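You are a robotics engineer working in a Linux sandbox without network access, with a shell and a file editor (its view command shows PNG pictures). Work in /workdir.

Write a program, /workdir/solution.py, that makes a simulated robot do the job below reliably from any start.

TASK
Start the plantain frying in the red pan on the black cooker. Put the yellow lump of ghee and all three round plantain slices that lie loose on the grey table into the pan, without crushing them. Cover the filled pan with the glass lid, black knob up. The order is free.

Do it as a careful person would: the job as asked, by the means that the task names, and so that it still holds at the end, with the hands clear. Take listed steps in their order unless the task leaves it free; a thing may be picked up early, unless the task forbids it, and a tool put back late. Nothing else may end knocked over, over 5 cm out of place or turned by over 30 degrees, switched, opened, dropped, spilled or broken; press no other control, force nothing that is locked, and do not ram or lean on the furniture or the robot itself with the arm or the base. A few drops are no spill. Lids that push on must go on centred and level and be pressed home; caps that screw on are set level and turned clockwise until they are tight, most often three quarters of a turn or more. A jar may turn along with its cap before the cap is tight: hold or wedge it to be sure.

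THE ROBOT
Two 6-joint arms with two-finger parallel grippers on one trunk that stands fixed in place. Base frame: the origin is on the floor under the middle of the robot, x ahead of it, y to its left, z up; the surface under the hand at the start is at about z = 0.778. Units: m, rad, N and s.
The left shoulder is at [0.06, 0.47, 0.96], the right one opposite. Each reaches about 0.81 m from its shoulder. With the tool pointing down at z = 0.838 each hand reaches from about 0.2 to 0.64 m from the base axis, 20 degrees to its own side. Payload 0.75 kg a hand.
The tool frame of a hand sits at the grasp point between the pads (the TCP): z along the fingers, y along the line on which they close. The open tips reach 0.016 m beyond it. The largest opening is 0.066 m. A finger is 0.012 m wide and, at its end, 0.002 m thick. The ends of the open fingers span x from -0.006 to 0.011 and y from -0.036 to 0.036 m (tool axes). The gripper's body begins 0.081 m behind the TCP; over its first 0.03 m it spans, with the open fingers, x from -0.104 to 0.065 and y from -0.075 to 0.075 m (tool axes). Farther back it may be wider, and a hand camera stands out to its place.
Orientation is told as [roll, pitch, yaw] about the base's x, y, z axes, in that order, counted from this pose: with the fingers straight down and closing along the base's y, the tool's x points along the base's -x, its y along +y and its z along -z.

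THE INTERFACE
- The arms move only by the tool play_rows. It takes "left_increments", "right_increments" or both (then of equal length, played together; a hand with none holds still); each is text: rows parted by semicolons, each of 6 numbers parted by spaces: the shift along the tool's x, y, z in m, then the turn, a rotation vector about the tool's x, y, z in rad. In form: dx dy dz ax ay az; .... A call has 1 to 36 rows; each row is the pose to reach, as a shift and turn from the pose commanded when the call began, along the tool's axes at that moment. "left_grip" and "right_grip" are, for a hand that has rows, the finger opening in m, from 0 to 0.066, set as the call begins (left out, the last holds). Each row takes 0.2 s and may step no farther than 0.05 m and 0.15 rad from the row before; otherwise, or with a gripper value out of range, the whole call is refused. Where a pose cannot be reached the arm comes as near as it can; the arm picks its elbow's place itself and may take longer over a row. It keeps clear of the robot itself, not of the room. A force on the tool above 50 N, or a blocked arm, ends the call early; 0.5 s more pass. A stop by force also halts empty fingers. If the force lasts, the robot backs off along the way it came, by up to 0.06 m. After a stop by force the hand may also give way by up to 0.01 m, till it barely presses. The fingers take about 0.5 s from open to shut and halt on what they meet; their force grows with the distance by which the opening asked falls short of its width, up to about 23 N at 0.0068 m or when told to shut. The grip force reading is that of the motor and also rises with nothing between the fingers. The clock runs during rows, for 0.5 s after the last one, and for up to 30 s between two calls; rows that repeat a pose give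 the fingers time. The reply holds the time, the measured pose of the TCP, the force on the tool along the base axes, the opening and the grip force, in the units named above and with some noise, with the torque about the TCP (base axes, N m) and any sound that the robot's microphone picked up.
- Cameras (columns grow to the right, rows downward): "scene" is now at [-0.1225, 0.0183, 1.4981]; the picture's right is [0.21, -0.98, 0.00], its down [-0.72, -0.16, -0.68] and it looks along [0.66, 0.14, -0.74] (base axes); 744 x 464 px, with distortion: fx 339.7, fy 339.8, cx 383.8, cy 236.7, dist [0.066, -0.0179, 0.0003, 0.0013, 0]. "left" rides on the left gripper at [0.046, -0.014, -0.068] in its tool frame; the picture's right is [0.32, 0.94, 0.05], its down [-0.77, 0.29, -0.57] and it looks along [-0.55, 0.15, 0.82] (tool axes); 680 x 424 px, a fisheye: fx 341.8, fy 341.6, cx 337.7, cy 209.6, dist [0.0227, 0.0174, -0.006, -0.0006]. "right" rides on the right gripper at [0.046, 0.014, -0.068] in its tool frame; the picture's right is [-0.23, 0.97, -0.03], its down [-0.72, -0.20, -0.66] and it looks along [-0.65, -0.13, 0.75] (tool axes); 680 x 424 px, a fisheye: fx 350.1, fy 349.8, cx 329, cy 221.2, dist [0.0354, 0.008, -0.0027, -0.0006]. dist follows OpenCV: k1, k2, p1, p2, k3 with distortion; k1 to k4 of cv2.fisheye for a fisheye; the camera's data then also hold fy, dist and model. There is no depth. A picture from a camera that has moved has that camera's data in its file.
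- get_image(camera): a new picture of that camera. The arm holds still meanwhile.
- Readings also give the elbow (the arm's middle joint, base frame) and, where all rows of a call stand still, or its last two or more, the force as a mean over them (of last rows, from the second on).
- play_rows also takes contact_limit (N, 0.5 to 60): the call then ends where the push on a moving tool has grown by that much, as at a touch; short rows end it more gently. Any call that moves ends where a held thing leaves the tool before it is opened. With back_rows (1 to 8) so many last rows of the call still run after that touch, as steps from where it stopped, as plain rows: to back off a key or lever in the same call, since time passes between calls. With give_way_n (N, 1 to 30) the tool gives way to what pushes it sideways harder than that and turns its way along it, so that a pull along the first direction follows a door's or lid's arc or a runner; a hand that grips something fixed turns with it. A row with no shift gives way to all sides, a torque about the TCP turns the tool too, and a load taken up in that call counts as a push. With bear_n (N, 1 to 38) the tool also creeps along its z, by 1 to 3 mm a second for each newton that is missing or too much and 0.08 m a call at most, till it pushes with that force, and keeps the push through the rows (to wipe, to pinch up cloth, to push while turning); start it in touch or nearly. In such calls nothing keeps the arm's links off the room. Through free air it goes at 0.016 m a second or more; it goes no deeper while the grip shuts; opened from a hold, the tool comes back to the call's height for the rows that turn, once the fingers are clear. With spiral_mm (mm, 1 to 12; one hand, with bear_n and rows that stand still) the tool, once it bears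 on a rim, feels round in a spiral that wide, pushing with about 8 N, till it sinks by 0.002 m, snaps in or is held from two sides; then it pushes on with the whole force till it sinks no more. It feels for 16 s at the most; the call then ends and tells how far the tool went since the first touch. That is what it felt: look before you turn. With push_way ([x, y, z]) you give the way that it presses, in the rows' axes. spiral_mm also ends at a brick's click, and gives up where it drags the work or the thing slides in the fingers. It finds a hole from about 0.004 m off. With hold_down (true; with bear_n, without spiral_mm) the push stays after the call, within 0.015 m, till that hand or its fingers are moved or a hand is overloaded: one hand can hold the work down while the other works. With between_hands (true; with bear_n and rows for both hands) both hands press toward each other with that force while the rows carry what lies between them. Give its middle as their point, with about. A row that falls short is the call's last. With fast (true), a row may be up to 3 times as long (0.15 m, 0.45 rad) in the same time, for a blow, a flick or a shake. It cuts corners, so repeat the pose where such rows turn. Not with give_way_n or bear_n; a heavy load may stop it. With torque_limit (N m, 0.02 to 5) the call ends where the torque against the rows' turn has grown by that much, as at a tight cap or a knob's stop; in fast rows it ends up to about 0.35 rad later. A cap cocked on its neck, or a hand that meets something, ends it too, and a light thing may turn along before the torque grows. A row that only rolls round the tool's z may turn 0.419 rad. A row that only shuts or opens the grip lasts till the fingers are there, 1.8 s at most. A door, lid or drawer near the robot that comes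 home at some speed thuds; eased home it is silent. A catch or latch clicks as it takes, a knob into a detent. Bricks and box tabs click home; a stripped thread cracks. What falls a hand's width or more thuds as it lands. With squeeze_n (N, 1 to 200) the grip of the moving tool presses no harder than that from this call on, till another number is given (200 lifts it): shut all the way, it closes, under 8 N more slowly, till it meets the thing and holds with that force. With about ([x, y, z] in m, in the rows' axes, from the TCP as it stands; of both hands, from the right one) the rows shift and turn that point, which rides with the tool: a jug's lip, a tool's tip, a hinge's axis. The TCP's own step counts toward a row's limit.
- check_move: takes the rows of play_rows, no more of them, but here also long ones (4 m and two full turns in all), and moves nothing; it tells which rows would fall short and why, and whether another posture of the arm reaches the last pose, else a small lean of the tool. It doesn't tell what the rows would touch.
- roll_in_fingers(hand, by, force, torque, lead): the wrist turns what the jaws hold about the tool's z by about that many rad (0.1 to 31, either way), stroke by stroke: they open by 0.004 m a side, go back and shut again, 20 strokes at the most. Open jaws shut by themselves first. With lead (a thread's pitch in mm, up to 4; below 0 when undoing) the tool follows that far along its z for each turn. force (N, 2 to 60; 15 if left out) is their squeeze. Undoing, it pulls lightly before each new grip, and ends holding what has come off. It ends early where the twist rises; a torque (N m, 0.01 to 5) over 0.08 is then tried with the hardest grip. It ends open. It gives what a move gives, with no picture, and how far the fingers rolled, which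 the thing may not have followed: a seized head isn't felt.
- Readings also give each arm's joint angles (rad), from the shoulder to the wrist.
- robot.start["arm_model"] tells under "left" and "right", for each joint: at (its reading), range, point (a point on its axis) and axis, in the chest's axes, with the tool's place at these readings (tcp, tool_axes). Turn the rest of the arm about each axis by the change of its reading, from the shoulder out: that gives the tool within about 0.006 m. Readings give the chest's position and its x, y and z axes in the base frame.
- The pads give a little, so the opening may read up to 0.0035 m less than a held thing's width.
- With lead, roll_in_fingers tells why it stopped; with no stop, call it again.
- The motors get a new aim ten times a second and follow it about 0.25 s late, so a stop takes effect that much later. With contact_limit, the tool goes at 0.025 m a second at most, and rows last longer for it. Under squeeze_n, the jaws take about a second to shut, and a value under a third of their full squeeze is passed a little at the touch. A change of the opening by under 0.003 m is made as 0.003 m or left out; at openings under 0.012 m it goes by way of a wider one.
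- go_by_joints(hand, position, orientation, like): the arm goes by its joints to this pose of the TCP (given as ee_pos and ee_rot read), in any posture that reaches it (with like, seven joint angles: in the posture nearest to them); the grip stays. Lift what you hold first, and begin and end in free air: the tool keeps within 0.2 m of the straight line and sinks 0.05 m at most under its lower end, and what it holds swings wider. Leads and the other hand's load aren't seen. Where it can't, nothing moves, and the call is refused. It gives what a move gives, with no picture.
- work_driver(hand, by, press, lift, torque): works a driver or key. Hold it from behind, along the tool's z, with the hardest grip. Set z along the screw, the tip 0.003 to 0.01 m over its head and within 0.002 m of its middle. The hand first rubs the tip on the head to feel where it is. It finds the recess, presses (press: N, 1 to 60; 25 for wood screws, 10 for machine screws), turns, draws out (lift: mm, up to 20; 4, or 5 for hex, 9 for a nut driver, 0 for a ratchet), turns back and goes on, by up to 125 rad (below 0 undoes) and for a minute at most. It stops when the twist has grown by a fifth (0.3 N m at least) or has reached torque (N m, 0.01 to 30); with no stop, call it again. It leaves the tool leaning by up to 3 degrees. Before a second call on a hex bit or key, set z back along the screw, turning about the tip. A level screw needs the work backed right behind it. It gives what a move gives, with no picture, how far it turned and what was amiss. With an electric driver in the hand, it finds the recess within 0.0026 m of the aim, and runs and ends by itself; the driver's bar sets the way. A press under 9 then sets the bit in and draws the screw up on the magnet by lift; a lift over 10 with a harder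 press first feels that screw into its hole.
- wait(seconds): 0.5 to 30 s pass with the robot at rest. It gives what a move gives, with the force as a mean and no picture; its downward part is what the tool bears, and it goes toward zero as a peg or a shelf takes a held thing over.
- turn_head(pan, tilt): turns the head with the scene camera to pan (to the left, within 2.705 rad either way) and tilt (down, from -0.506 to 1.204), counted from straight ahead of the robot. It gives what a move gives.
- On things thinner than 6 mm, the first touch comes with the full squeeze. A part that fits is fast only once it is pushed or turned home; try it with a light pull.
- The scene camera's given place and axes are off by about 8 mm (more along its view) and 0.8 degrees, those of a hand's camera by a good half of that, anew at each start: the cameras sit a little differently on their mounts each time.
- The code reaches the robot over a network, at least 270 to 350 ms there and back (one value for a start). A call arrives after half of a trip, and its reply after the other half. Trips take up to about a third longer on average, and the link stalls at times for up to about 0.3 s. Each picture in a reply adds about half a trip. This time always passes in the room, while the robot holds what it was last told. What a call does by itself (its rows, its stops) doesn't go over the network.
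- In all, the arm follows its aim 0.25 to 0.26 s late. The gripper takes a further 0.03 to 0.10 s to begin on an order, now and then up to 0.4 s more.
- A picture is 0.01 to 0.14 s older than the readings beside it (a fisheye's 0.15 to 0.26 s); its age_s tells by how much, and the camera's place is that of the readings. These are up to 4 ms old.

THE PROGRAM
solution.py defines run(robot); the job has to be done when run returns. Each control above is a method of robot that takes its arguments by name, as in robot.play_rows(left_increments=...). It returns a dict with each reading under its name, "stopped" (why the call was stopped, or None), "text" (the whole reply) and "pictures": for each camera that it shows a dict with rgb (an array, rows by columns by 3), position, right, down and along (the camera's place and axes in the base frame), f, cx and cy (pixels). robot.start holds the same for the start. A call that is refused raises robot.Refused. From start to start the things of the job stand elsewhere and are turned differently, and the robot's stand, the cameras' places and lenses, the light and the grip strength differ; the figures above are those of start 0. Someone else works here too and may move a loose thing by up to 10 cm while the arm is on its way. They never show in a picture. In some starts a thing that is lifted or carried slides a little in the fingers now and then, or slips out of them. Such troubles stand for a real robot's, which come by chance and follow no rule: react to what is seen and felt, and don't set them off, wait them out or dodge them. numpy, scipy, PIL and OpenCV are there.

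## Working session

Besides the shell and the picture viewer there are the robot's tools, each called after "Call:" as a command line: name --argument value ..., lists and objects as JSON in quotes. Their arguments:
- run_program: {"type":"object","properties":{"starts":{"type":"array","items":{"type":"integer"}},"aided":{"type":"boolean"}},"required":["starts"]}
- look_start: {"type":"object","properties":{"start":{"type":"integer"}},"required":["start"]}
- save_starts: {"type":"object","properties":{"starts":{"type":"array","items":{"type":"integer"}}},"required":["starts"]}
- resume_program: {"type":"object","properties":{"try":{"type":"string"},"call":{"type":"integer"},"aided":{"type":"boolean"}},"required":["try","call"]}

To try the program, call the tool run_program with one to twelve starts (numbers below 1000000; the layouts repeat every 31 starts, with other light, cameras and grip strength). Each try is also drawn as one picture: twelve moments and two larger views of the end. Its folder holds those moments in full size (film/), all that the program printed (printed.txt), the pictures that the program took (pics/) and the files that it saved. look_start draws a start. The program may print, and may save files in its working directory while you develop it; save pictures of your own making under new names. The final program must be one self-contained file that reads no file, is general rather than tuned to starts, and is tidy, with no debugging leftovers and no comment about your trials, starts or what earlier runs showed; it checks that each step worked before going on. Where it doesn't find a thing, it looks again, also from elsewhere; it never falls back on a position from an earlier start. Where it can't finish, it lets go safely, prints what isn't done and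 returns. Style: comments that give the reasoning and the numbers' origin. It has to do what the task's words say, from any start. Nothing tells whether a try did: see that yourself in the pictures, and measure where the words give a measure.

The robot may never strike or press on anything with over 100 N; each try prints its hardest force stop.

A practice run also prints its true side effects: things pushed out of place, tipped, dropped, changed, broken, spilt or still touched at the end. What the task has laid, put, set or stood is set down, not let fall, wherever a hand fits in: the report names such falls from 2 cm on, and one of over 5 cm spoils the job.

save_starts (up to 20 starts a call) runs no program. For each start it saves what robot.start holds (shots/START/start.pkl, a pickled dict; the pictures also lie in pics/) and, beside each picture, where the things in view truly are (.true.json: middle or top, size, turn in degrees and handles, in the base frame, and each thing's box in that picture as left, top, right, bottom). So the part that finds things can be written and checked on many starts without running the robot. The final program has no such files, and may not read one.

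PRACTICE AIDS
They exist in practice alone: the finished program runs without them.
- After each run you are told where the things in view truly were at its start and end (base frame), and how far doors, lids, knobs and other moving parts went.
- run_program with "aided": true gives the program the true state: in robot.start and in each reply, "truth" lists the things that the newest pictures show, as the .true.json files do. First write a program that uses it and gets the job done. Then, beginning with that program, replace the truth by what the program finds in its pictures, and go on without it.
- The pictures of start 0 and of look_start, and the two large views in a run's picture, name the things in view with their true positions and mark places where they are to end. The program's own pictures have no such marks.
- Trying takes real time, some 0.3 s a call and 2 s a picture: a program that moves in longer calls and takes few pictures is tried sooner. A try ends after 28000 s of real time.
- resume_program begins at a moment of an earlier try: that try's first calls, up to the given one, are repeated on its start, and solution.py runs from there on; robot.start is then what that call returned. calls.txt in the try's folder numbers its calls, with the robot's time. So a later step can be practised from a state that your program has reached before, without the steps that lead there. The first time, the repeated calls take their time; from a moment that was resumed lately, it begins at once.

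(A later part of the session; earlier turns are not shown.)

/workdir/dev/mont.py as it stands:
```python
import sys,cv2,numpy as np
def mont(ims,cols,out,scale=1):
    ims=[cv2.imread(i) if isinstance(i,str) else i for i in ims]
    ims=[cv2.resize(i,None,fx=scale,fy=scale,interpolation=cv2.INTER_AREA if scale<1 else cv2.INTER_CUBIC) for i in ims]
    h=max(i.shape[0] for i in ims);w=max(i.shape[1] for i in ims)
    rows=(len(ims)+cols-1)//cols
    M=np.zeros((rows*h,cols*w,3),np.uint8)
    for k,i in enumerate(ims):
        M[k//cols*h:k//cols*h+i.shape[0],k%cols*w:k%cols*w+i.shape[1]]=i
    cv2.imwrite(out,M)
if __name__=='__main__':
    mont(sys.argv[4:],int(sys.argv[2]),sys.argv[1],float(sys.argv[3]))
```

Call:
run_program --starts '[289247,119099,165673,825033,586365,578367,863758,528725,121020,807921,784572,996197]'

```text
start 289247: the program ran to its end; ended at 316 s after 206 calls; force stops 0; side effects: none; picture: runs/046_start289247/film.png
truly, at the start (base frame, m): ghee lump middle [0.637, -0.136, 0.779]; red kadai pan middle [0.408, 0.064, 0.876], turned -90.0 degrees; plantain slice middle [0.642, -0.215, 0.775]; plantain slice middle [0.625, -0.288, 0.777]; plantain slice middle [0.696, -0.17, 0.776]; glass pan lid middle [0.37, 0.456, 0.801], turned -16.0 degrees; lock key middle [0.313, -0.153, 0.829], slid to -0.0 (shut 0.0, open 0.001); timer key middle [0.338, -0.151, 0.829], slid to -0.0 (shut 0.0, open 0.001); down key middle [0.361, -0.15, 0.829], slid to -0.0 (shut 0.0, open 0.001); induction cooker middle [0.404, 0.009, 0.8], turned 4.0 degrees; up key middle [0.475, -0.142, 0.829], slid to -0.0 (shut 0.0, open 0.001); menu key middle [0.499, -0.141, 0.829], slid to -0.0 (shut 0.0, open 0.001); induction cooker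 cord middle [0.411, 0.473, 0.792]
truly, at the end (base frame, m): red kadai pan middle [0.409, 0.063, 0.876], turned -89.0 degrees; glass pan lid middle [0.41, 0.065, 0.922], turned -63.0 degrees; induction cooker cord middle [0.408, 0.476, 0.792]
truly, parts that move: lock key slides from 0 (shut) to 1 (open) mm: -0 at the start, -0 to -0 on the way, -0 at the end; timer key slides from 0 (shut) to 1 (open) mm: -0 at the start, -0 to -0 on the way, -0 at the end; down key slides from 0 (shut) to 1 (open) mm: -0 at the start, -0 to -0 on the way, -0 at the end; up key slides from 0 (shut) to 1 (open) mm: -0 at the start, -0 to -0 on the way, -0 at the end; menu key slides from 0 (shut) to 1 (open) mm: -0 at the start, -0 to -0 on the way, -0 at the end; power key slides from 0 (shut) to 1 (open) mm: -0 at the start, -0 to -0 on the way, -0 at the end; socket switch turns from -8 (shut) to 8 (open) degrees: 8 at the start, 8 to 8 on the way, 8 at the end

start 119099: the program ran to its end; ended at 665 s after 408 calls; force stops 0; side effects: cooker was pushed out of place; picture: runs/046_start119099/film.png
truly, at the start (base frame, m): ghee lump middle [0.677, -0.171, 0.794]; red kadai pan middle [0.468, 0.015, 0.891], turned 115.0 degrees; plantain slice middle [0.684, -0.251, 0.791]; plantain slice middle [0.668, -0.323, 0.792]; plantain slice middle [0.737, -0.205, 0.791]; glass pan lid middle [0.368, 0.433, 0.816], turned 68.0 degrees; lock key middle [0.354, -0.194, 0.845], slid to -0.0 (shut 0.0, open 0.001); timer key middle [0.379, -0.192, 0.845], slid to -0.0 (shut 0.0, open 0.001); down key middle [0.402, -0.19, 0.845], slid to -0.0 (shut 0.0, open 0.001); induction cooker middle [0.442, -0.031, 0.816], turned 5.0 degrees; up key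 middle [0.515, -0.181, 0.845], slid to -0.0 (shut 0.0, open 0.001); induction cooker cord middle [0.4, 0.426, 0.81]
truly, at the end (base frame, m): red kadai pan middle [0.57, -0.033, 0.891], turned 115.0 degrees; plantain slice middle [0.609, -0.036, 0.855]; plantain slice middle [0.568, 0.01, 0.856]; plantain slice middle [0.563, -0.081, 0.855]; glass pan lid middle [0.368, 0.433, 0.816], turned 68.0 degrees; induction cooker cord middle [0.42, 0.413, 0.811]; socket switch middle [0.354, 0.78, 0.976], turned to 8.0 degrees (shut -8.0, open 8.0); induction cooker plug middle [0.427, 0.785, 0.976], turned 5.0 degrees; lock key middle [0.458, -0.243, 0.845], slid to -0.0 (shut 0.0, open 0.001)
truly, parts that move: lock key slides from 0 (shut) to 1 (open) mm: -0 at the start, -0 to -0 on the way, -0 at the end; timer key slides from 0 (shut) to 1 (open) mm: -0 at the start, -0 to -0 on the way, -0 at the end; down key slides from 0 (shut) to 1 (open) mm: -0 at the start, -0 to -0 on the way, -0 at the end; up key slides from 0 (shut) to 1 (open) mm: -0 at the start, -0 to -0 on the way, -0 at the end; socket switch turns from -8 (shut) to 8 (open) degrees: 8 at the start, 8 to 8 on the way, 8 at the end; menu key slides from 0 (shut) to 1 (open) mm: -0 at the start, -0 to -0 on the way, -0 at the end; power key slides from 0 (shut) to 1 (open) mm: -0 at the start, -0 to -0 on the way, -0 at the end
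Looking again: no more food is seen.
Looking again: no more food is seen.
Looking again: no more food is seen.
Looking again: no more food is seen.
Looking again: [ 0.57 -0.02  0.95] is out of the left arm's reach.
Looking again: [ 0.57 -0.02  0.95] is out of the left arm's reach.
Looking again: [ 0.57 -0.02  0.95] is out of the left arm's reach.
Looking again: [ 0.57 -0.02  0.95] is out of the left arm's reach.
Looking again: [ 0.58 -0.02  0.95] is out of the left arm's reach.
Looking again: [ 0.58 -0.02  0.95] is out of the left arm's reach.
Not done: 1 of the 4 pieces were not seen in the pan.
Not done: the pan is not covered.

start 165673: the program ran to its end; ended at 312 s after 202 calls; force stops 0; side effects: none; picture: runs/046_start165673/film.png
truly, at the start (base frame, m): ghee lump middle [0.636, -0.146, 0.787]; red kadai pan middle [0.426, 0.047, 0.884], turned 83.0 degrees; plantain slice middle [0.638, -0.226, 0.783]; plantain slice middle [0.617, -0.297, 0.785]; plantain slice middle [0.694, -0.183, 0.783]; glass pan lid middle [0.421, 0.528, 0.809], turned -99.0 degrees; lock key middle [0.312, -0.149, 0.837], slid to -0.0 (shut 0.0, open 0.001); timer key middle [0.337, -0.148, 0.837], slid to -0.0 (shut 0.0, open 0.001); down key middle [0.36, -0.148, 0.837], slid to -0.0 (shut 0.0, open 0.001); induction cooker middle [0.41, 0.009, 0.808], turned 1.0 degrees; up key middle [0.474, -0.146, 0.837], slid to -0.0 (shut 0.0, open 0.001); menu key middle [0.498, -0.145, 0.837], slid to -0.0 (shut 0.0, open 0.001); induction cooker cord middle [0.426, 0.476, 0.804]
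truly, at the end (base frame, m): red kadai pan middle [0.426, 0.046, 0.884], turned 83.0 degrees; glass pan lid middle [0.427, 0.045, 0.93], turned 174.0 degrees; induction cooker cord middle [0.424, 0.477, 0.804]
truly, parts that move: lock key slides from 0 (shut) to 1 (open) mm: -0 at the start, -0 to -0 on the way, -0 at the end; timer key slides from 0 (shut) to 1 (open) mm: -0 at the start, -0 to -0 on the way, -0 at the end; down key slides from 0 (shut) to 1 (open) mm: -0 at the start, -0 to -0 on the way, -0 at the end; up key slides from 0 (shut) to 1 (open) mm: -0 at the start, -0 to -0 on the way, -0 at the end; menu key slides from 0 (shut) to 1 (open) mm: -0 at the start, -0 to -0 on the way, -0 at the end; power key slides from 0 (shut) to 1 (open) mm: -0 at the start, -0 to -0 on the way, -0 at the end; socket switch turns from -8 (shut) to 8 (open) degrees: 8 at the start, 8 to 8 on the way, 8 at the end; kitchen scale tare button slides from 0 (shut) to 2 (open) mm: -0 at the start, -0 to -0 on the way, -0 at the end

start 825033: the program ran to its end; ended at 310 s after 202 calls; force stops 0; side effects: none; picture: runs/046_start825033/film.png
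truly, at the start (base frame, m): ghee lump middle [0.661, -0.215, 0.798]; red kadai pan middle [0.409, -0.021, 0.895], turned 2.0 degrees; plantain slice middle [0.665, -0.294, 0.794]; plantain slice middle [0.647, -0.366, 0.796]; plantain slice middle [0.72, -0.25, 0.794]; glass pan lid middle [0.447, 0.401, 0.82], turned 109.0 degrees; lock key middle [0.337, -0.228, 0.848], slid to -0.0 (shut 0.0, open 0.001); timer key middle [0.362, -0.227, 0.848], slid to -0.0 (shut 0.0, open 0.001); down key middle [0.385, -0.226, 0.848], slid to -0.0 (shut 0.0, open 0.001); up key middle [0.499, -0.22, 0.848], slid to -0.0 (shut 0.0, open 0.001); induction cooker middle [0.429, -0.067, 0.819], turned 3.0 degrees; menu key middle [0.523, -0.218, 0.848], slid to -0.0 (shut 0.0, open 0.001)
truly, at the end (base frame, m): red kadai pan middle [0.409, -0.021, 0.895], turned 2.0 degrees; glass pan lid middle [0.409, -0.021, 0.941], turned 17.0 degrees; socket switch middle [0.364, 0.746, 0.979], turned to 8.0 degrees (shut -8.0, open 8.0); induction cooker plug middle [0.438, 0.748, 0.979], turned 3.0 degrees; induction cooker cord middle [0.456, 0.394, 0.812]; lock key middle [0.337, -0.228, 0.848], slid to -0.0 (shut 0.0, open 0.001); timer key middle [0.362, -0.227, 0.848], slid to -0.0 (shut 0.0, open 0.001); down key middle [0.385, -0.226, 0.848], slid to -0.0 (shut 0.0, open 0.001)
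truly, parts that move: lock key slides from 0 (shut) to 1 (open) mm: -0 at the start, -0 to -0 on the way, -0 at the end; timer key slides from 0 (shut) to 1 (open) mm: -0 at the start, -0 to -0 on the way, -0 at the end; down key slides from 0 (shut) to 1 (open) mm: -0 at the start, -0 to -0 on the way, -0 at the end; up key slides from 0 (shut) to 1 (open) mm: -0 at the start, -0 to -0 on the way, -0 at the end; menu key slides from 0 (shut) to 1 (open) mm: -0 at the start, -0 to -0 on the way, -0 at the end; socket switch turns from -8 (shut) to 8 (open) degrees: 8 at the start, 8 to 8 on the way, 8 at the end; power key slides from 0 (shut) to 1 (open) mm: -0 at the start, -0 to -0 on the way, -0 at the end
Looking again: the right arm halted: stopped in row 1 (right hand): the held thing left the tool; the commanded pose is now the measured one.

start 586365: the program ran to its end; ended at 308 s after 197 calls; force stops 0; side effects: none; picture: runs/046_start586365/film.png
truly, at the start (base frame, m): ghee lump middle [0.621, -0.208, 0.786]; red kadai pan middle [0.397, 0.009, 0.883], turned -179.0 degrees; plantain slice middle [0.618, -0.288, 0.783]; plantain slice middle [0.593, -0.358, 0.784]; plantain slice middle [0.676, -0.249, 0.783]; glass pan lid middle [0.409, 0.425, 0.808], turned -154.0 degrees; lock key middle [0.298, -0.19, 0.837], slid to -0.0 (shut 0.0, open 0.001); timer key middle [0.323, -0.192, 0.837], slid to -0.0 (shut 0.0, open 0.001); down key middle [0.346, -0.193, 0.837], slid to -0.0 (shut 0.0, open 0.001); induction cooker middle [0.405, -0.039, 0.808], turned -2.0 degrees; up key middle [0.46, -0.198, 0.837], slid to -0.0 (shut 0.0, open 0.001); menu key middle [0.484, -0.199, 0.837], slid to -0.0 (shut 0.0,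 open 0.001); power key middle [0.51, -0.2, 0.837], slid to -0.0 (shut 0.0, open 0.001)
truly, at the end (base frame, m): red kadai pan middle [0.397, 0.009, 0.883], turned -179.0 degrees; glass pan lid middle [0.399, 0.008, 0.93], turned 120.0 degrees; induction cooker cord middle [0.433, 0.419, 0.804]; socket switch middle [0.42, 0.776, 0.968], turned to 8.0 degrees (shut -8.0, open 8.0); induction cooker plug middle [0.494, 0.771, 0.968], turned -2.0 degrees; timer key middle [0.323, -0.192, 0.837], slid to -0.0 (shut 0.0, open 0.001)
truly, parts that move: lock key slides from 0 (shut) to 1 (open) mm: -0 at the start, -0 to -0 on the way, -0 at the end; timer key slides from 0 (shut) to 1 (open) mm: -0 at the start, -0 to -0 on the way, -0 at the end; down key slides from 0 (shut) to 1 (open) mm: -0 at the start, -0 to -0 on the way, -0 at the end; up key slides from 0 (shut) to 1 (open) mm: -0 at the start, -0 to -0 on the way, -0 at the end; menu key slides from 0 (shut) to 1 (open) mm: -0 at the start, -0 to -0 on the way, -0 at the end; power key slides from 0 (shut) to 1 (open) mm: -0 at the start, -0 to -0 on the way, -0 at the end; socket switch turns from -8 (shut) to 8 (open) degrees: 8 at the start, 8 to 8 on the way, 8 at the end; kitchen scale tare button slides from 0 (shut) to 2 (open) mm: -0 at the start, -0 to -0 on the way, -0 at the end
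Looking again: the right arm halted: stopped in row 3 (right hand): the held thing left the tool; the commanded pose is now the measured one.

start 578367: the program ran to its end; ended at 313 s after 197 calls; force stops 0; side effects: none; picture: runs/046_start578367/film.png
truly, at the start (base frame, m): ghee lump middle [0.621, -0.208, 0.786]; red kadai pan middle [0.397, 0.009, 0.883], turned -179.0 degrees; plantain slice middle [0.618, -0.288, 0.783]; plantain slice middle [0.593, -0.358, 0.784]; plantain slice middle [0.676, -0.249, 0.783]; glass pan lid middle [0.409, 0.425, 0.808], turned -154.0 degrees; lock key middle [0.298, -0.19, 0.837], slid to -0.0 (shut 0.0, open 0.001); timer key middle [0.323, -0.192, 0.837], slid to -0.0 (shut 0.0, open 0.001); down key middle [0.346, -0.193, 0.837], slid to -0.0 (shut 0.0, open 0.001); induction cooker middle [0.405, -0.039, 0.808], turned -2.0 degrees; up key middle [0.46, -0.198, 0.837], slid to -0.0 (shut 0.0, open 0.001); menu key middle [0.484, -0.199, 0.837], slid to -0.0 (shut 0.0, open 0.001); power key middle [0.51, -0.2, 0.837], slid to -0.0 (shut 0.0, open 0.001); induction cooker cord middle [0.434, 0.419, 0.804]
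truly, at the end (base frame, m): red kadai pan middle [0.398, 0.008, 0.883], turned -179.0 degrees; glass pan lid middle [0.399, 0.008, 0.93], turned 120.0 degrees; induction cooker cord middle [0.433, 0.419, 0.804]; socket switch middle [0.42, 0.776, 0.968], turned to 8.0 degrees (shut -8.0, open 8.0); induction cooker plug middle [0.494, 0.771, 0.968], turned -2.0 degrees; timer key middle [0.323, -0.192, 0.837], slid to -0.0 (shut 0.0, open 0.001); down key middle [0.346, -0.193, 0.837], slid to -0.0 (shut 0.0, open 0.001); lock key middle [0.298, -0.19, 0.837], slid to -0.0 (shut 0.0, open 0.001)
truly, parts that move: lock key slides from 0 (shut) to 1 (open) mm: -0 at the start, -0 to -0 on the way, -0 at the end; timer key slides from 0 (shut) to 1 (open) mm: -0 at the start, -0 to -0 on the way, -0 at the end; down key slides from 0 (shut) to 1 (open) mm: -0 at the start, -0 to -0 on the way, -0 at the end; up key slides from 0 (shut) to 1 (open) mm: -0 at the start, -0 to -0 on the way, -0 at the end; menu key slides from 0 (shut) to 1 (open) mm: -0 at the start, -0 to -0 on the way, -0 at the end; power key slides from 0 (shut) to 1 (open) mm: -0 at the start, -0 to -0 on the way, -0 at the end; socket switch turns from -8 (shut) to 8 (open) degrees: 8 at the start, 8 to 8 on the way, 8 at the end; kitchen scale tare button slides from 0 (shut) to 2 (open) mm: -0 at the start, -0 to -0 on the way, -0 at the end

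start 863758: the program ran to its end; ended at 309 s after 201 calls; force stops 0; side effects: none; picture: runs/046_start863758/film.png
truly, at the start (base frame, m): ghee lump middle [0.638, -0.208, 0.78]; red kadai pan middle [0.403, -0.011, 0.877], turned -14.0 degrees; plantain slice middle [0.638, -0.288, 0.776]; plantain slice middle [0.616, -0.359, 0.778]; plantain slice middle [0.695, -0.246, 0.776]; glass pan lid middle [0.485, 0.448, 0.802], turned -159.0 degrees; lock key middle [0.314, -0.204, 0.83], slid to -0.0 (shut 0.0, open 0.001); timer key middle [0.339, -0.204, 0.83], slid to -0.0 (shut 0.0, open 0.001); down key middle [0.362, -0.204, 0.83], slid to -0.0 (shut 0.0, open 0.001); induction cooker middle [0.415, -0.048, 0.801], turned 0.0 degrees; up key middle [0.476, -0.204, 0.83], slid to -0.0 (shut 0.0, open 0.001); menu key middle [0.5, -0.204, 0.83], slid to -0.0 (shut 0.0, open 0.001); power key middle [0.526, -0.204, 0.83], slid to -0.0 (shut 0.0, open 0.001)
truly, at the end (base frame, m): red kadai pan middle [0.403, -0.011, 0.877], turned -14.0 degrees; glass pan lid middle [0.404, -0.012, 0.923], turned 109.0 degrees; socket switch middle [0.394, 0.767, 0.961], turned to 8.0 degrees (shut -8.0, open 8.0); induction cooker plug middle [0.468, 0.765, 0.961], turned 0.0 degrees; induction cooker cord middle [0.48, 0.41, 0.797]
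truly, parts that move: lock key slides from 0 (shut) to 1 (open) mm: -0 at the start, -0 to -0 on the way, -0 at the end; timer key slides from 0 (shut) to 1 (open) mm: -0 at the start, -0 to -0 on the way, -0 at the end; down key slides from 0 (shut) to 1 (open) mm: -0 at the start, -0 to -0 on the way, -0 at the end; up key slides from 0 (shut) to 1 (open) mm: -0 at the start, -0 to -0 on the way, -0 at the end; menu key slides from 0 (shut) to 1 (open) mm: -0 at the start, -0 to -0 on the way, -0 at the end; power key slides from 0 (shut) to 1 (open) mm: -0 at the start, -0 to -0 on the way, -0 at the end; socket switch turns from -8 (shut) to 8 (open) degrees: 8 at the start, 8 to 8 on the way, 8 at the end; kitchen scale tare button slides from 0 (shut) to 2 (open) mm: -0 at the start, -0 to -0 on the way, -0 at the end
Looking again: the right arm halted: stopped in row 1 (right hand): the held thing left the tool; the commanded pose is now the measured one.

start 528725: the program ran to its end; ended at 312 s after 204 calls; force stops 0; side effects: none; picture: runs/046_start528725/film.png
truly, at the start (base frame, m): ghee lump middle [0.638, -0.29, 0.79]; red kadai pan middle [0.419, -0.092, 0.887], turned -81.0 degrees; plantain slice middle [0.632, -0.369, 0.787]; plantain slice middle [0.604, -0.438, 0.788]; plantain slice middle [0.692, -0.333, 0.787]; glass pan lid middle [0.46, 0.24, 0.812], turned -3.0 degrees; lock key middle [0.316, -0.259, 0.841], slid to -0.0 (shut 0.0, open 0.001); timer key middle [0.341, -0.261, 0.841], slid to -0.0 (shut 0.0, open 0.001); down key middle [0.363, -0.263, 0.841], slid to -0.0 (shut 0.0, open 0.001); up key middle [0.477, -0.273, 0.841], slid to -0.0 (shut 0.0, open 0.001); menu key middle [0.501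, -0.275, 0.841], slid to -0.0 (shut 0.0, open 0.001); power key middle [0.527, -0.277, 0.841], slid to -0.0 (shut 0.0, open 0.001); induction cooker middle [0.429, -0.112, 0.812], turned -5.0 degrees
truly, at the end (base frame, m): red kadai pan middle [0.419, -0.091, 0.887], turned -81.0 degrees; glass pan lid middle [0.419, -0.092, 0.934], turned 22.0 degrees; socket switch middle [0.476, 0.702, 0.972], turned to 8.0 degrees (shut -8.0, open 8.0); lock key middle [0.316, -0.259, 0.841], slid to -0.0 (shut 0.0, open 0.001); timer key middle [0.341, -0.261, 0.841], slid to -0.0 (shut 0.0, open 0.001); down key middle [0.363, -0.263, 0.841], slid to -0.0 (shut 0.0, open 0.001); induction cooker plug middle [0.55, 0.694, 0.972], turned -5.0 degrees; up key middle [0.477, -0.273, 0.841], slid to -0.0 (shut 0.0, open 0.001)
truly, parts that move: lock key slides from 0 (shut) to 1 (open) mm: -0 at the start, -0 to -0 on the way, -0 at the end; timer key slides from 0 (shut) to 1 (open) mm: -0 at the start, -0 to -0 on the way, -0 at the end; down key slides from 0 (shut) to 1 (open) mm: -0 at the start, -0 to -0 on the way, -0 at the end; up key slides from 0 (shut) to 1 (open) mm: -0 at the start, -0 to -0 on the way, -0 at the end; menu key slides from 0 (shut) to 1 (open) mm: -0 at the start, -0 to -0 on the way, -0 at the end; power key slides from 0 (shut) to 1 (open) mm: -0 at the start, -0 to -0 on the way, -0 at the end; socket switch turns from -8 (shut) to 8 (open) degrees: 8 at the start, 8 to 8 on the way, 8 at the end

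start 121020: the program ran to its end; ended at 324 s after 208 calls; force stops 0; side effects: none; picture: runs/046_start121020/film.png
truly, at the start (base frame, m): ghee lump middle [0.65, -0.259, 0.786]; red kadai pan middle [0.444, -0.096, 0.883], turned 146.0 degrees; plantain slice middle [0.646, -0.338, 0.783]; plantain slice middle [0.621, -0.408, 0.784]; plantain slice middle [0.705, -0.299, 0.783]; glass pan lid middle [0.392, 0.36, 0.808], turned -175.0 degrees; lock key middle [0.326, -0.239, 0.837], slid to -0.0 (shut 0.0, open 0.001); timer key middle [0.351, -0.241, 0.837], slid to -0.0 (shut 0.0, open 0.001); down key middle [0.374, -0.242, 0.837], slid to -0.0 (shut 0.0, open 0.001); up key middle [0.488, -0.247, 0.837], slid to -0.0 (shut 0.0, open 0.001); induction cooker middle [0.435, -0.089, 0.808], turned -3.0 degrees; menu key middle [0.512, -0.248, 0.837], slid to -0.0 (shut 0.0, open 0.001); induction cooker cord middle [0.44, 0.369, 0.802]
truly, at the end (base frame, m): red kadai pan middle [0.444, -0.096, 0.883], turned 146.0 degrees; glass pan lid middle [0.443, -0.096, 0.93], turned 87.0 degrees; socket switch middle [0.452, 0.727, 0.968], turned to 8.0 degrees (shut -8.0, open 8.0); induction cooker plug middle [0.526, 0.722, 0.968], turned -3.0 degrees; induction cooker cord middle [0.44, 0.369, 0.802]; lock key middle [0.326, -0.239, 0.837], slid to -0.0 (shut 0.0, open 0.001); timer key middle [0.351, -0.241, 0.837], slid to -0.0 (shut 0.0, open 0.001); down key middle [0.374, -0.242, 0.837], slid to -0.0 (shut 0.0, open 0.001)
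truly, parts that move: lock key slides from 0 (shut) to 1 (open) mm: -0 at the start, -0 to -0 on the way, -0 at the end; timer key slides from 0 (shut) to 1 (open) mm: -0 at the start, -0 to -0 on the way, -0 at the end; down key slides from 0 (shut) to 1 (open) mm: -0 at the start, -0 to -0 on the way, -0 at the end; up key slides from 0 (shut) to 1 (open) mm: -0 at the start, -0 to -0 on the way, -0 at the end; menu key slides from 0 (shut) to 1 (open) mm: -0 at the start, -0 to -0 on the way, -0 at the end; socket switch turns from -8 (shut) to 8 (open) degrees: 8 at the start, 8 to 8 on the way, 8 at the end; power key slides from 0 (shut) to 1 (open) mm: -0 at the start, -0 to -0 on the way, -0 at the end
Looking again: the right arm halted: stopped in row 1 (right hand): the held thing left the tool; the commanded pose is now the measured one.
Looking again: the right arm halted: stopped in row 1 (right hand): the held thing left the tool; the commanded pose is now the measured one.

start 807921: the program ran to its end; ended at 307 s after 195 calls; force stops 0; side effects: none; picture: runs/046_start807921/film.png
truly, at the start (base frame, m): ghee lump middle [0.661, -0.215, 0.798]; red kadai pan middle [0.409, -0.021, 0.895], turned 2.0 degrees; plantain slice middle [0.665, -0.294, 0.794]; plantain slice middle [0.647, -0.366, 0.796]; plantain slice middle [0.72, -0.25, 0.794]; glass pan lid middle [0.447, 0.401, 0.82], turned 109.0 degrees; lock key middle [0.337, -0.228, 0.848], slid to -0.0 (shut 0.0, open 0.001); timer key middle [0.362, -0.227, 0.848], slid to -0.0 (shut 0.0, open 0.001); down key middle [0.385, -0.226, 0.848], slid to -0.0 (shut 0.0, open 0.001); induction cooker middle [0.429, -0.067, 0.819], turned 3.0 degrees
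truly, at the end (base frame, m): red kadai pan middle [0.409, -0.022, 0.895], turned 2.0 degrees; glass pan lid middle [0.408, -0.023, 0.944], turned 11.0 degrees; socket switch middle [0.364, 0.746, 0.979], turned to 8.0 degrees (shut -8.0, open 8.0); induction cooker plug middle [0.438, 0.748, 0.979], turned 3.0 degrees; lock key middle [0.337, -0.228, 0.848], slid to -0.0 (shut 0.0, open 0.001); induction cooker cord middle [0.456, 0.394, 0.812]; timer key middle [0.362, -0.227, 0.848], slid to -0.0 (shut 0.0, open 0.001); down key middle [0.385, -0.226, 0.848], slid to -0.0 (shut 0.0, open 0.001)
truly, parts that move: lock key slides from 0 (shut) to 1 (open) mm: -0 at the start, -0 to -0 on the way, -0 at the end; timer key slides from 0 (shut) to 1 (open) mm: -0 at the start, -0 to -0 on the way, -0 at the end; down key slides from 0 (shut) to 1 (open) mm: -0 at the start, -0 to -0 on the way, -0 at the end; socket switch turns from -8 (shut) to 8 (open) degrees: 8 at the start, 8 to 8 on the way, 8 at the end; power key slides from 0 (shut) to 1 (open) mm: -0 at the start, -0 to -0 on the way, -0 at the end; up key slides from 0 (shut) to 1 (open) mm: -0 at the start, -0 to -0 on the way, -0 at the end; menu key slides from 0 (shut) to 1 (open) mm: -0 at the start, -0 to -0 on the way, -0 at the end; kitchen scale tare button slides from 0 (shut) to 2 (open) mm: -0 at the start, -0 to -0 on the way, -0 at the end

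start 784572: the program ran to its end; ended at 338 s after 221 calls; force stops 0; side effects: none; picture: runs/046_start784572/film.png
truly, at the start (base frame, m): ghee lump middle [0.623, -0.225, 0.797]; red kadai pan middle [0.419, -0.109, 0.894], turned 80.0 degrees; plantain slice middle [0.62, -0.304, 0.793]; plantain slice middle [0.595, -0.374, 0.795]; plantain slice middle [0.678, -0.265, 0.793]; glass pan lid middle [0.431, 0.336, 0.818], turned 127.0 degrees; lock key middle [0.299, -0.209, 0.847], slid to -0.0 (shut 0.0, open 0.001); timer key middle [0.324, -0.209, 0.847], slid to -0.0 (shut 0.0, open 0.001); down key middle [0.347, -0.21, 0.847], slid to -0.0 (shut 0.0, open 0.001); induction cooker middle [0.406, -0.057, 0.818], turned -2.0 degrees; power key middle [0.511, -0.217, 0.847], slid to -0.0 (shut 0.0, open 0.001)
truly, at the end (base frame, m): red kadai pan middle [0.418, -0.112, 0.894], turned 83.0 degrees; glass pan lid middle [0.419, -0.112, 0.94], turned 148.0 degrees; induction cooker cord middle [0.319, 0.416, 0.816]; socket switch middle [0.416, 0.759, 0.978], turned to 8.0 degrees (shut -8.0, open 8.0); induction cooker plug middle [0.49, 0.754, 0.978], turned -2.0 degrees; timer key middle [0.324, -0.209, 0.847], slid to -0.0 (shut 0.0, open 0.001); down key middle [0.347, -0.21, 0.847], slid to -0.0 (shut 0.0, open 0.001); lock key middle [0.299, -0.209, 0.847], slid to -0.0 (shut 0.0, open 0.001)
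truly, parts that move: lock key slides from 0 (shut) to 1 (open) mm: -0 at the start, -0 to -0 on the way, -0 at the end; timer key slides from 0 (shut) to 1 (open) mm: -0 at the start, -0 to -0 on the way, -0 at the end; down key slides from 0 (shut) to 1 (open) mm: -0 at the start, -0 to -0 on the way, -0 at the end; power key slides from 0 (shut) to 1 (open) mm: -0 at the start, -0 to -0 on the way, -0 at the end; socket switch turns from -8 (shut) to 8 (open) degrees: 8 at the start, 8 to 8 on the way, 8 at the end; up key slides from 0 (shut) to 1 (open) mm: -0 at the start, -0 to -0 on the way, -0 at the end; menu key slides from 0 (shut) to 1 (open) mm: -0 at the start, -0 to -0 on the way, -0 at the end

start 996197: the program ran to its end; ended at 304 s after 197 calls; force stops 0; side effects: none; picture: runs/046_start996197/film.png
truly, at the start (base frame, m): ghee lump middle [0.649, -0.175, 0.785]; red kadai pan middle [0.407, -0.015, 0.882], turned 97.0 degrees; plantain slice middle [0.653, -0.255, 0.782]; plantain slice middle [0.634, -0.327, 0.783]; plantain slice middle [0.708, -0.21, 0.782]; glass pan lid middle [0.473, 0.448, 0.807], turned -6.0 degrees; lock key middle [0.325, -0.186, 0.836], slid to -0.0 (shut 0.0, open 0.001); timer key middle [0.35, -0.185, 0.836], slid to -0.0 (shut 0.0, open 0.001); down key middle [0.373, -0.184, 0.836], slid to -0.0 (shut 0.0, open 0.001); up key middle [0.487, -0.179, 0.836], slid to -0.0 (shut 0.0, open 0.001); menu key middle [0.511, -0.178, 0.836], slid to -0.0 (shut 0.0, open 0.001); induction cooker middle [0.419, -0.026, 0.806], turned 3.0 degrees
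truly, at the end (base frame, m): red kadai pan middle [0.407, -0.015, 0.882], turned 97.0 degrees; glass pan lid middle [0.409, -0.016, 0.929], turned -103.0 degrees; socket switch middle [0.359, 0.787, 0.966], turned to 8.0 degrees (shut -8.0, open 8.0); induction cooker plug middle [0.433, 0.789, 0.966], turned 3.0 degrees; induction cooker cord middle [0.468, 0.428, 0.805]; lock key middle [0.325, -0.186, 0.836], slid to -0.0 (shut 0.0, open 0.001); timer key middle [0.35, -0.185, 0.836], slid to -0.0 (shut 0.0, open 0.001)
truly, parts that move: lock key slides from 0 (shut) to 1 (open) mm: -0 at the start, -0 to -0 on the way, -0 at the end; timer key slides from 0 (shut) to 1 (open) mm: -0 at the start, -0 to -0 on the way, -0 at the end; down key slides from 0 (shut) to 1 (open) mm: -0 at the start, -0 to -0 on the way, -0 at the end; up key slides from 0 (shut) to 1 (open) mm: -0 at the start, -0 to -0 on the way, -0 at the end; menu key slides from 0 (shut) to 1 (open) mm: -0 at the start, -0 to -0 on the way, -0 at the end; socket switch turns from -8 (shut) to 8 (open) degrees: 8 at the start, 8 to 8 on the way, 8 at the end; power key slides from 0 (shut) to 1 (open) mm: -0 at the start, -0 to -0 on the way, -0 at the end
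```

View /workdir/runs/046_start119099/film.png

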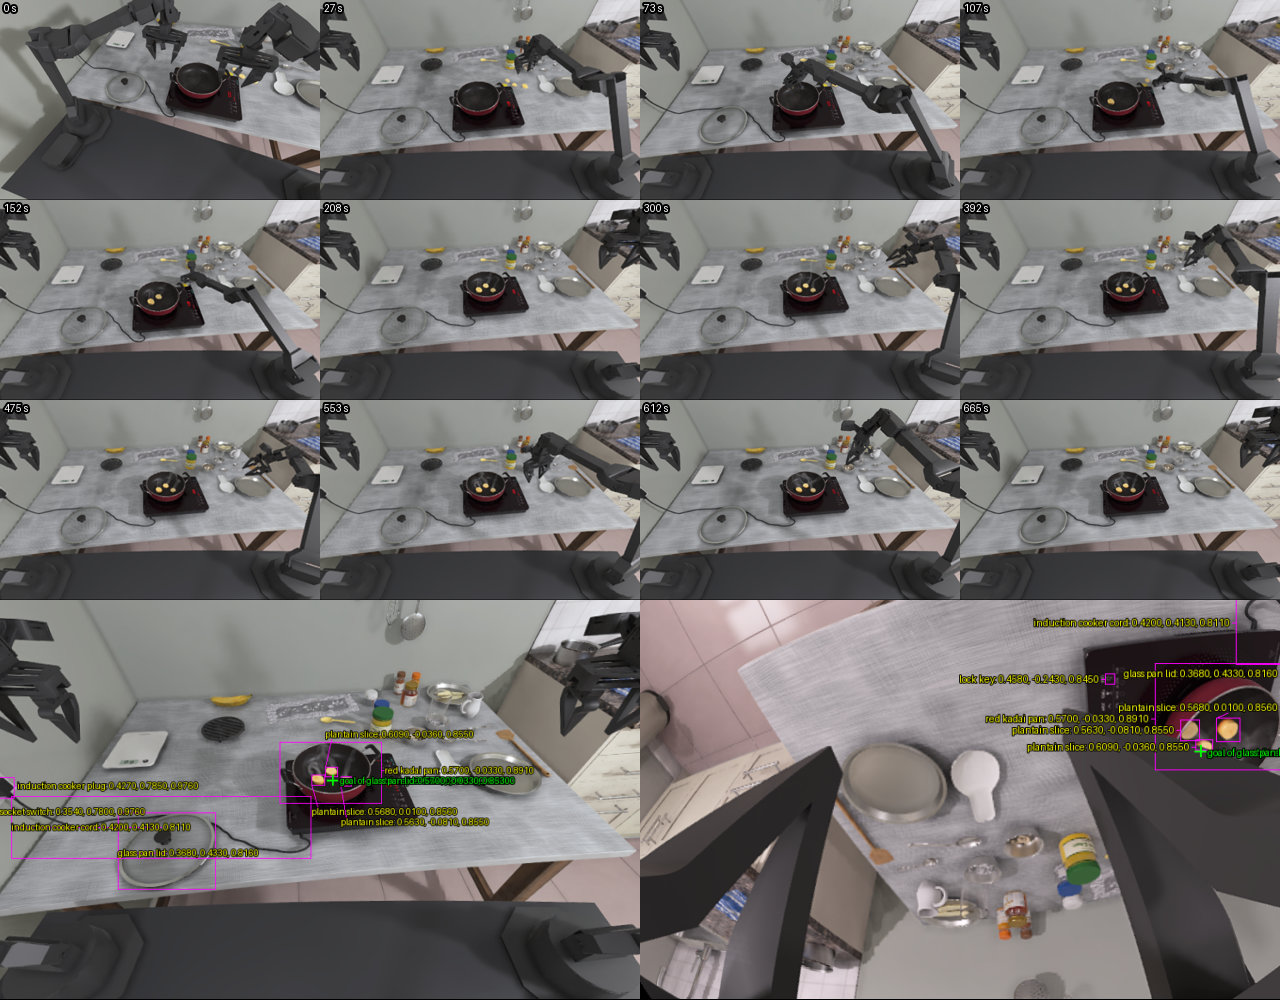

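```bash
cd /workdir && ls runs/046_start119099; ls runs/046_start119099/pics | grep png | tr '\n' ' '; cat runs/046_start119099/printed.txt; head -c 3000 runs/046_start119099/calls.txt; cat dev/up.py
```

```text
calls.txt
film
film.png
pics
printed.txt
solution.py
000_left.png 000_right.png 000_scene.png 003_left.png 007_right.png 009_scene.png 013_right.png 017_scene.png 020_right.png 024_right.png 028_right.png 032_right.png 037_right.png 046_right.png 050_right.png 056_scene.png 057_right.png 068_right.png 072_right.png 082_right.png 087_right.png 092_scene.png 093_right.png 105_right.png 108_right.png 116_right.png 121_right.png 126_scene.png 127_right.png 140_right.png 144_right.png 153_right.png 157_scene.png 160_right.png 163_right.png 167_right.png 170_right.png 175_right.png 178_right.png 181_right.png 185_right.png 188_right.png 191_right.png 196_right.png 199_right.png 202_right.png 206_scene.png 209_right.png 212_right.png 215_right.png 219_right.png 223_right.png 226_right.png 230_right.png 233_right.png 236_right.png 239_right.png 244_right.png 247_right.png 250_right.png 254_scene.png 257_right.png 260_right.png 263_right.png 267_right.png 271_right.png 274_right.png 277_right.png 281_right.png 284_right.png 287_right.png 291_right.png 295_right.png 298_right.png 301_scene.png 304_right.png 307_right.png 310_right.png 313_right.png 318_right.png 321_right.png 324_right.png 327_right.png 330_right.png 334_right.png 338_right.png 341_right.png 344_right.png 347_scene.png 350_right.png 353_right.png 356_right.png 359_right.png 364_right.png 367_right.png 370_right.png 373_right.png 376_right.png 379_right.png 384_right.png 387_right.png 389_right.png 390_scene.png 393_left.png 396_left.png 400_scene.png 403_left.png 406_left.png 410_scene.png 413_left.png 416_left.png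 420_scene.png 423_left.png 426_left.png 430_scene.png 433_left.png 436_left.png 440_scene.png 443_left.png 446_left.png Looking again: no more food is seen.
Looking again: no more food is seen.
Looking again: no more food is seen.
Looking again: no more food is seen.
Looking again: [ 0.57 -0.02  0.95] is out of the left arm's reach.
Looking again: [ 0.57 -0.02  0.95] is out of the left arm's reach.
Looking again: [ 0.57 -0.02  0.95] is out of the left arm's reach.
Looking again: [ 0.57 -0.02  0.95] is out of the left arm's reach.
Looking again: [ 0.58 -0.02  0.95] is out of the left arm's reach.
Looking again: [ 0.58 -0.02  0.95] is out of the left arm's reach.
Not done: 1 of the 4 pieces were not seen in the pan.
Not done: the pan is not covered.
1 2.8 s play_rows
2 3.8 s go_by_joints
3 4.1 s get_image
4 7.8 s play_rows
5 8.8 s go_by_joints
6 9.1 s get_image
7 10.9 s turn_head
8 11.2 s get_image
9 12.6 s play_rows
10 16.4 s play_rows
11 16.8 s get_image
12 20.9 s play_rows
13 22.0 s go_by_joints
14 22.3 s get_image
15 26.1 s play_rows
16 27.1 s play_rows
17 27.4 s get_image
18 30.6 s play_rows
19 31.6 s play_rows
20 31.9 s get_image
21 35.5 s play_rows
22 36.5 s play_rows
23 36.8 s get_image
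24 40.0 s play_rows
25 41.0 s play_rows
26 41.3 s get_image
27 42.7 s play_rows
28 45.6 s play_rows
29 47.6 s play_rows
30 47.9 s get_image
31 49.8 s play_rows
32 51.0 s play_rows
33 52.0 s play_rows
34 53.0 s play_rows
35 54.0 s play_rows
36 55.1 s play_rows
37 56.4 s play_rows
38 56.7 s get_image
39 59.9 s play_rows
40 61.9 s play_rows
41 62.2 s get_image
42 64.7 s play_rows
43 66.5 s play_rows
44 72.4 s play_rows
45 72.7 s get_image
46 73.3 s get_image
47 75.5 s play_rows
48 76.7 s play_rows
49 77.8 s play_rows
50 79.8 s play_rows
51 82.0 s play_rows
52 83.3 s play_rows
53 84.5 s play_rows
54 86.3 s play_rows
55 86.6 s get_image
56 90.2 s play_rows
57 92.4 s play_rows
58 92.7 s get_image
59 94.6 s play_rows
60 95.8 s play_rows
61 96.8 s play_rows
62 97.8 s play_rows
63 98.8 s play_rows
64 99.9 s play_rows
65 101.3 s play_rows
66 101.7 s get_image
67 105.1 s play_rows
68 107.1 s play_rows
69 108.6 s play_rows
70 108.9 s get_image
71 111.3 s play_rows
72 113.2 s play_rows
73 117.6 s play_rows
74 117.9 s get_image
75 118.6 s get_image
76 120.8 s play_rows
77 122.0 s play_rows
78 123.0 s play_rows
79 124.0 s play_rows
80 126.1 s play_rows
81 128.3 s play_rows
82 129.6 s play_rows
83 131.6 s play_rows
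84 134.0 s play_rows
85 134.4 s get_image
86 137.8 s play_rows
87 139.8 s play_rows
88 140.1 s get_image
89 142.2 s play_rows
90 143.4 s play_rows
91 144.4 s play_rows
92 145.5 s play_rows
93 146.5 s play_rows
94 147.8 s play_rows
95 148.1 s get_image
96 151.5 s play_rows
97 154.1 s play_rows
98 156.1 s play_rows
99 156.4 s get_image
100 158.8 s play_rows
101 160.2 s play_rows
102 164.9 s play_rows
103 165.2 s get_image
104 165.9 s get_image
105 168.1 s play_rows
106 169.2 s play_rows
107 170.2 s play_rows
108 171.2 s play_rows
109 172.3 s play_rows
110 173.4 s play_rows
111 174.6 s play_rows
112 176.8 s play_rows
113 178.1 s play_rows
114 179.4 s play_rows
115 181.6 s play_rows
116 181.9 s get_image
117 185.6 s play_rows
118 187.6 s play_rows
119 187.9 s get_image
120 190.4 s play_rows
121 191.8 s play_rows
122 195.5 s play_rows
123 196.5 s play_rows
124 198.7 s play_rows
125 200.3 s play_rows
126 203.8 s play_rows
127 204.1 s get_image
128 208.4 s play_rows
129 209.4 s go_by_joints
130 209.7 s get_image
131 213.6 s play_rows
132 214.7 s play_rows
133 215.0 s get_image
134 218.3 s play_rows
135 219.4 s play_rows
136 219.7 s get_image
137 222.7 s play_rows
138 223.7 s play_rows
139 224.0 s get_image
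140 227.9 s play_rows
141 229.2 s play_rows
142 229.5 s get_image
143 231.1 s play_rows
144 234.9 s play_row# usage: up.py cols scale crop run:firstcall-lastcall[:camera] ...   (pictures of an unaided run)
import glob,cv2,sys
sys.path.insert(0,'/workdir/dev')
from mont import mont
cols,scale,crop=int(sys.argv[1]),float(sys.argv[2]),int(sys.argv[3]);ims=[]
for a in sys.argv[4:]:
    d,l,*c=a.split(':');lo,hi=map(int,l.split('-'))
    for f in sorted(glob.glob('/workdir/runs/'+d.replace('_','_start')+'/pics/*%s.png'%(c[0] if c else 'right'))):
        n=int(f.split('/')[-1][:3])
        if lo<=n<=hi:
            im=cv2.imread(f)
            if crop: im=im[0:260,170:510].copy()
            cv2.putText(im,'%s:%d'%(d[4:],n),(3,20),0,.7,(255,0,0),2);ims.append(im)
mont(ims,cols,'/workdir/dev/m1.png',scale)
[585560, 328301, 830836, 157187, 544745, 170138, 554199, 14430, 26940, 895038, 977084, 623844] [1, 11, 5, 17, 13, 10, 12, 15, 1, 6, 26, 0]
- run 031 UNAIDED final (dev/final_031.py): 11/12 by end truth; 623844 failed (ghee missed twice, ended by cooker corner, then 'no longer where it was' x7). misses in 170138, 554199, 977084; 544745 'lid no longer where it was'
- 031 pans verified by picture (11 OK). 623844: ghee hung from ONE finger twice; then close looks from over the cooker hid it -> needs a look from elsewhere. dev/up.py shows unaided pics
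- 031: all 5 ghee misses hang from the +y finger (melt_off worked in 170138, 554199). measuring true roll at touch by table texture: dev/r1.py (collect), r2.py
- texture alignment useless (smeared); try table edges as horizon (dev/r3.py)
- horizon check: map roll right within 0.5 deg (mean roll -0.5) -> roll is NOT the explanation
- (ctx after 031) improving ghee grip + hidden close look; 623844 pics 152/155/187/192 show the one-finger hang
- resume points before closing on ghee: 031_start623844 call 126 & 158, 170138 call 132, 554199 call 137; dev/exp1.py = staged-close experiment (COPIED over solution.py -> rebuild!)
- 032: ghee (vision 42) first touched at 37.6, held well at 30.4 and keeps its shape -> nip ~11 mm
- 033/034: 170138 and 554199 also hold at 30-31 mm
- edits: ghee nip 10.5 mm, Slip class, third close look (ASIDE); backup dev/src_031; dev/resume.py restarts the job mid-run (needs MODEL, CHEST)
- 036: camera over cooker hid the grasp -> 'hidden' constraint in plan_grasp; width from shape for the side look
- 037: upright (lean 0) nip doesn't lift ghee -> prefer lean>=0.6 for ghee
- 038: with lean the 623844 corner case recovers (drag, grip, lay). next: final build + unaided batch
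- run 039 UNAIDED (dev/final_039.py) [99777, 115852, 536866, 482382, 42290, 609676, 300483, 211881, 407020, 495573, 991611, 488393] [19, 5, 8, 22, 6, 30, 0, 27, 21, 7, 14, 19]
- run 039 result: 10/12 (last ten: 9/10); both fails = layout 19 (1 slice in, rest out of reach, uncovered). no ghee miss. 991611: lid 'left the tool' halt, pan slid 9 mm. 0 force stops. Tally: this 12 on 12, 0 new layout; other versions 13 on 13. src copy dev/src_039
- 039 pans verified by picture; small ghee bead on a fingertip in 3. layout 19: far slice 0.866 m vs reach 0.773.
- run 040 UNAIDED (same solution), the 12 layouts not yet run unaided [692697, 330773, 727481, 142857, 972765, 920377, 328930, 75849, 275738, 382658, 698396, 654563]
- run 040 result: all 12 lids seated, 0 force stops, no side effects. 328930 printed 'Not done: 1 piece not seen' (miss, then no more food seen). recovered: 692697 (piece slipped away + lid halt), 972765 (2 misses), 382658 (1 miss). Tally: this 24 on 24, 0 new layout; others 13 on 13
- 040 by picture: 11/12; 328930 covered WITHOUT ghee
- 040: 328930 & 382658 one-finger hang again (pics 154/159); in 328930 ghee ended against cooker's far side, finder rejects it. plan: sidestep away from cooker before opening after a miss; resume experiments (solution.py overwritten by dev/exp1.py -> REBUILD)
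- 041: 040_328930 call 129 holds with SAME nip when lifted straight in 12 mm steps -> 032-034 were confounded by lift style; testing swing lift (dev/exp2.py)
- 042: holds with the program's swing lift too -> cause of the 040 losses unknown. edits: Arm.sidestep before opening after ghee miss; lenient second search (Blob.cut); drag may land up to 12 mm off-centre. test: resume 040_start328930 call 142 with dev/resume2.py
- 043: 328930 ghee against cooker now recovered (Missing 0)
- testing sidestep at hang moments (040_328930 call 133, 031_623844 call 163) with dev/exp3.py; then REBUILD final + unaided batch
```

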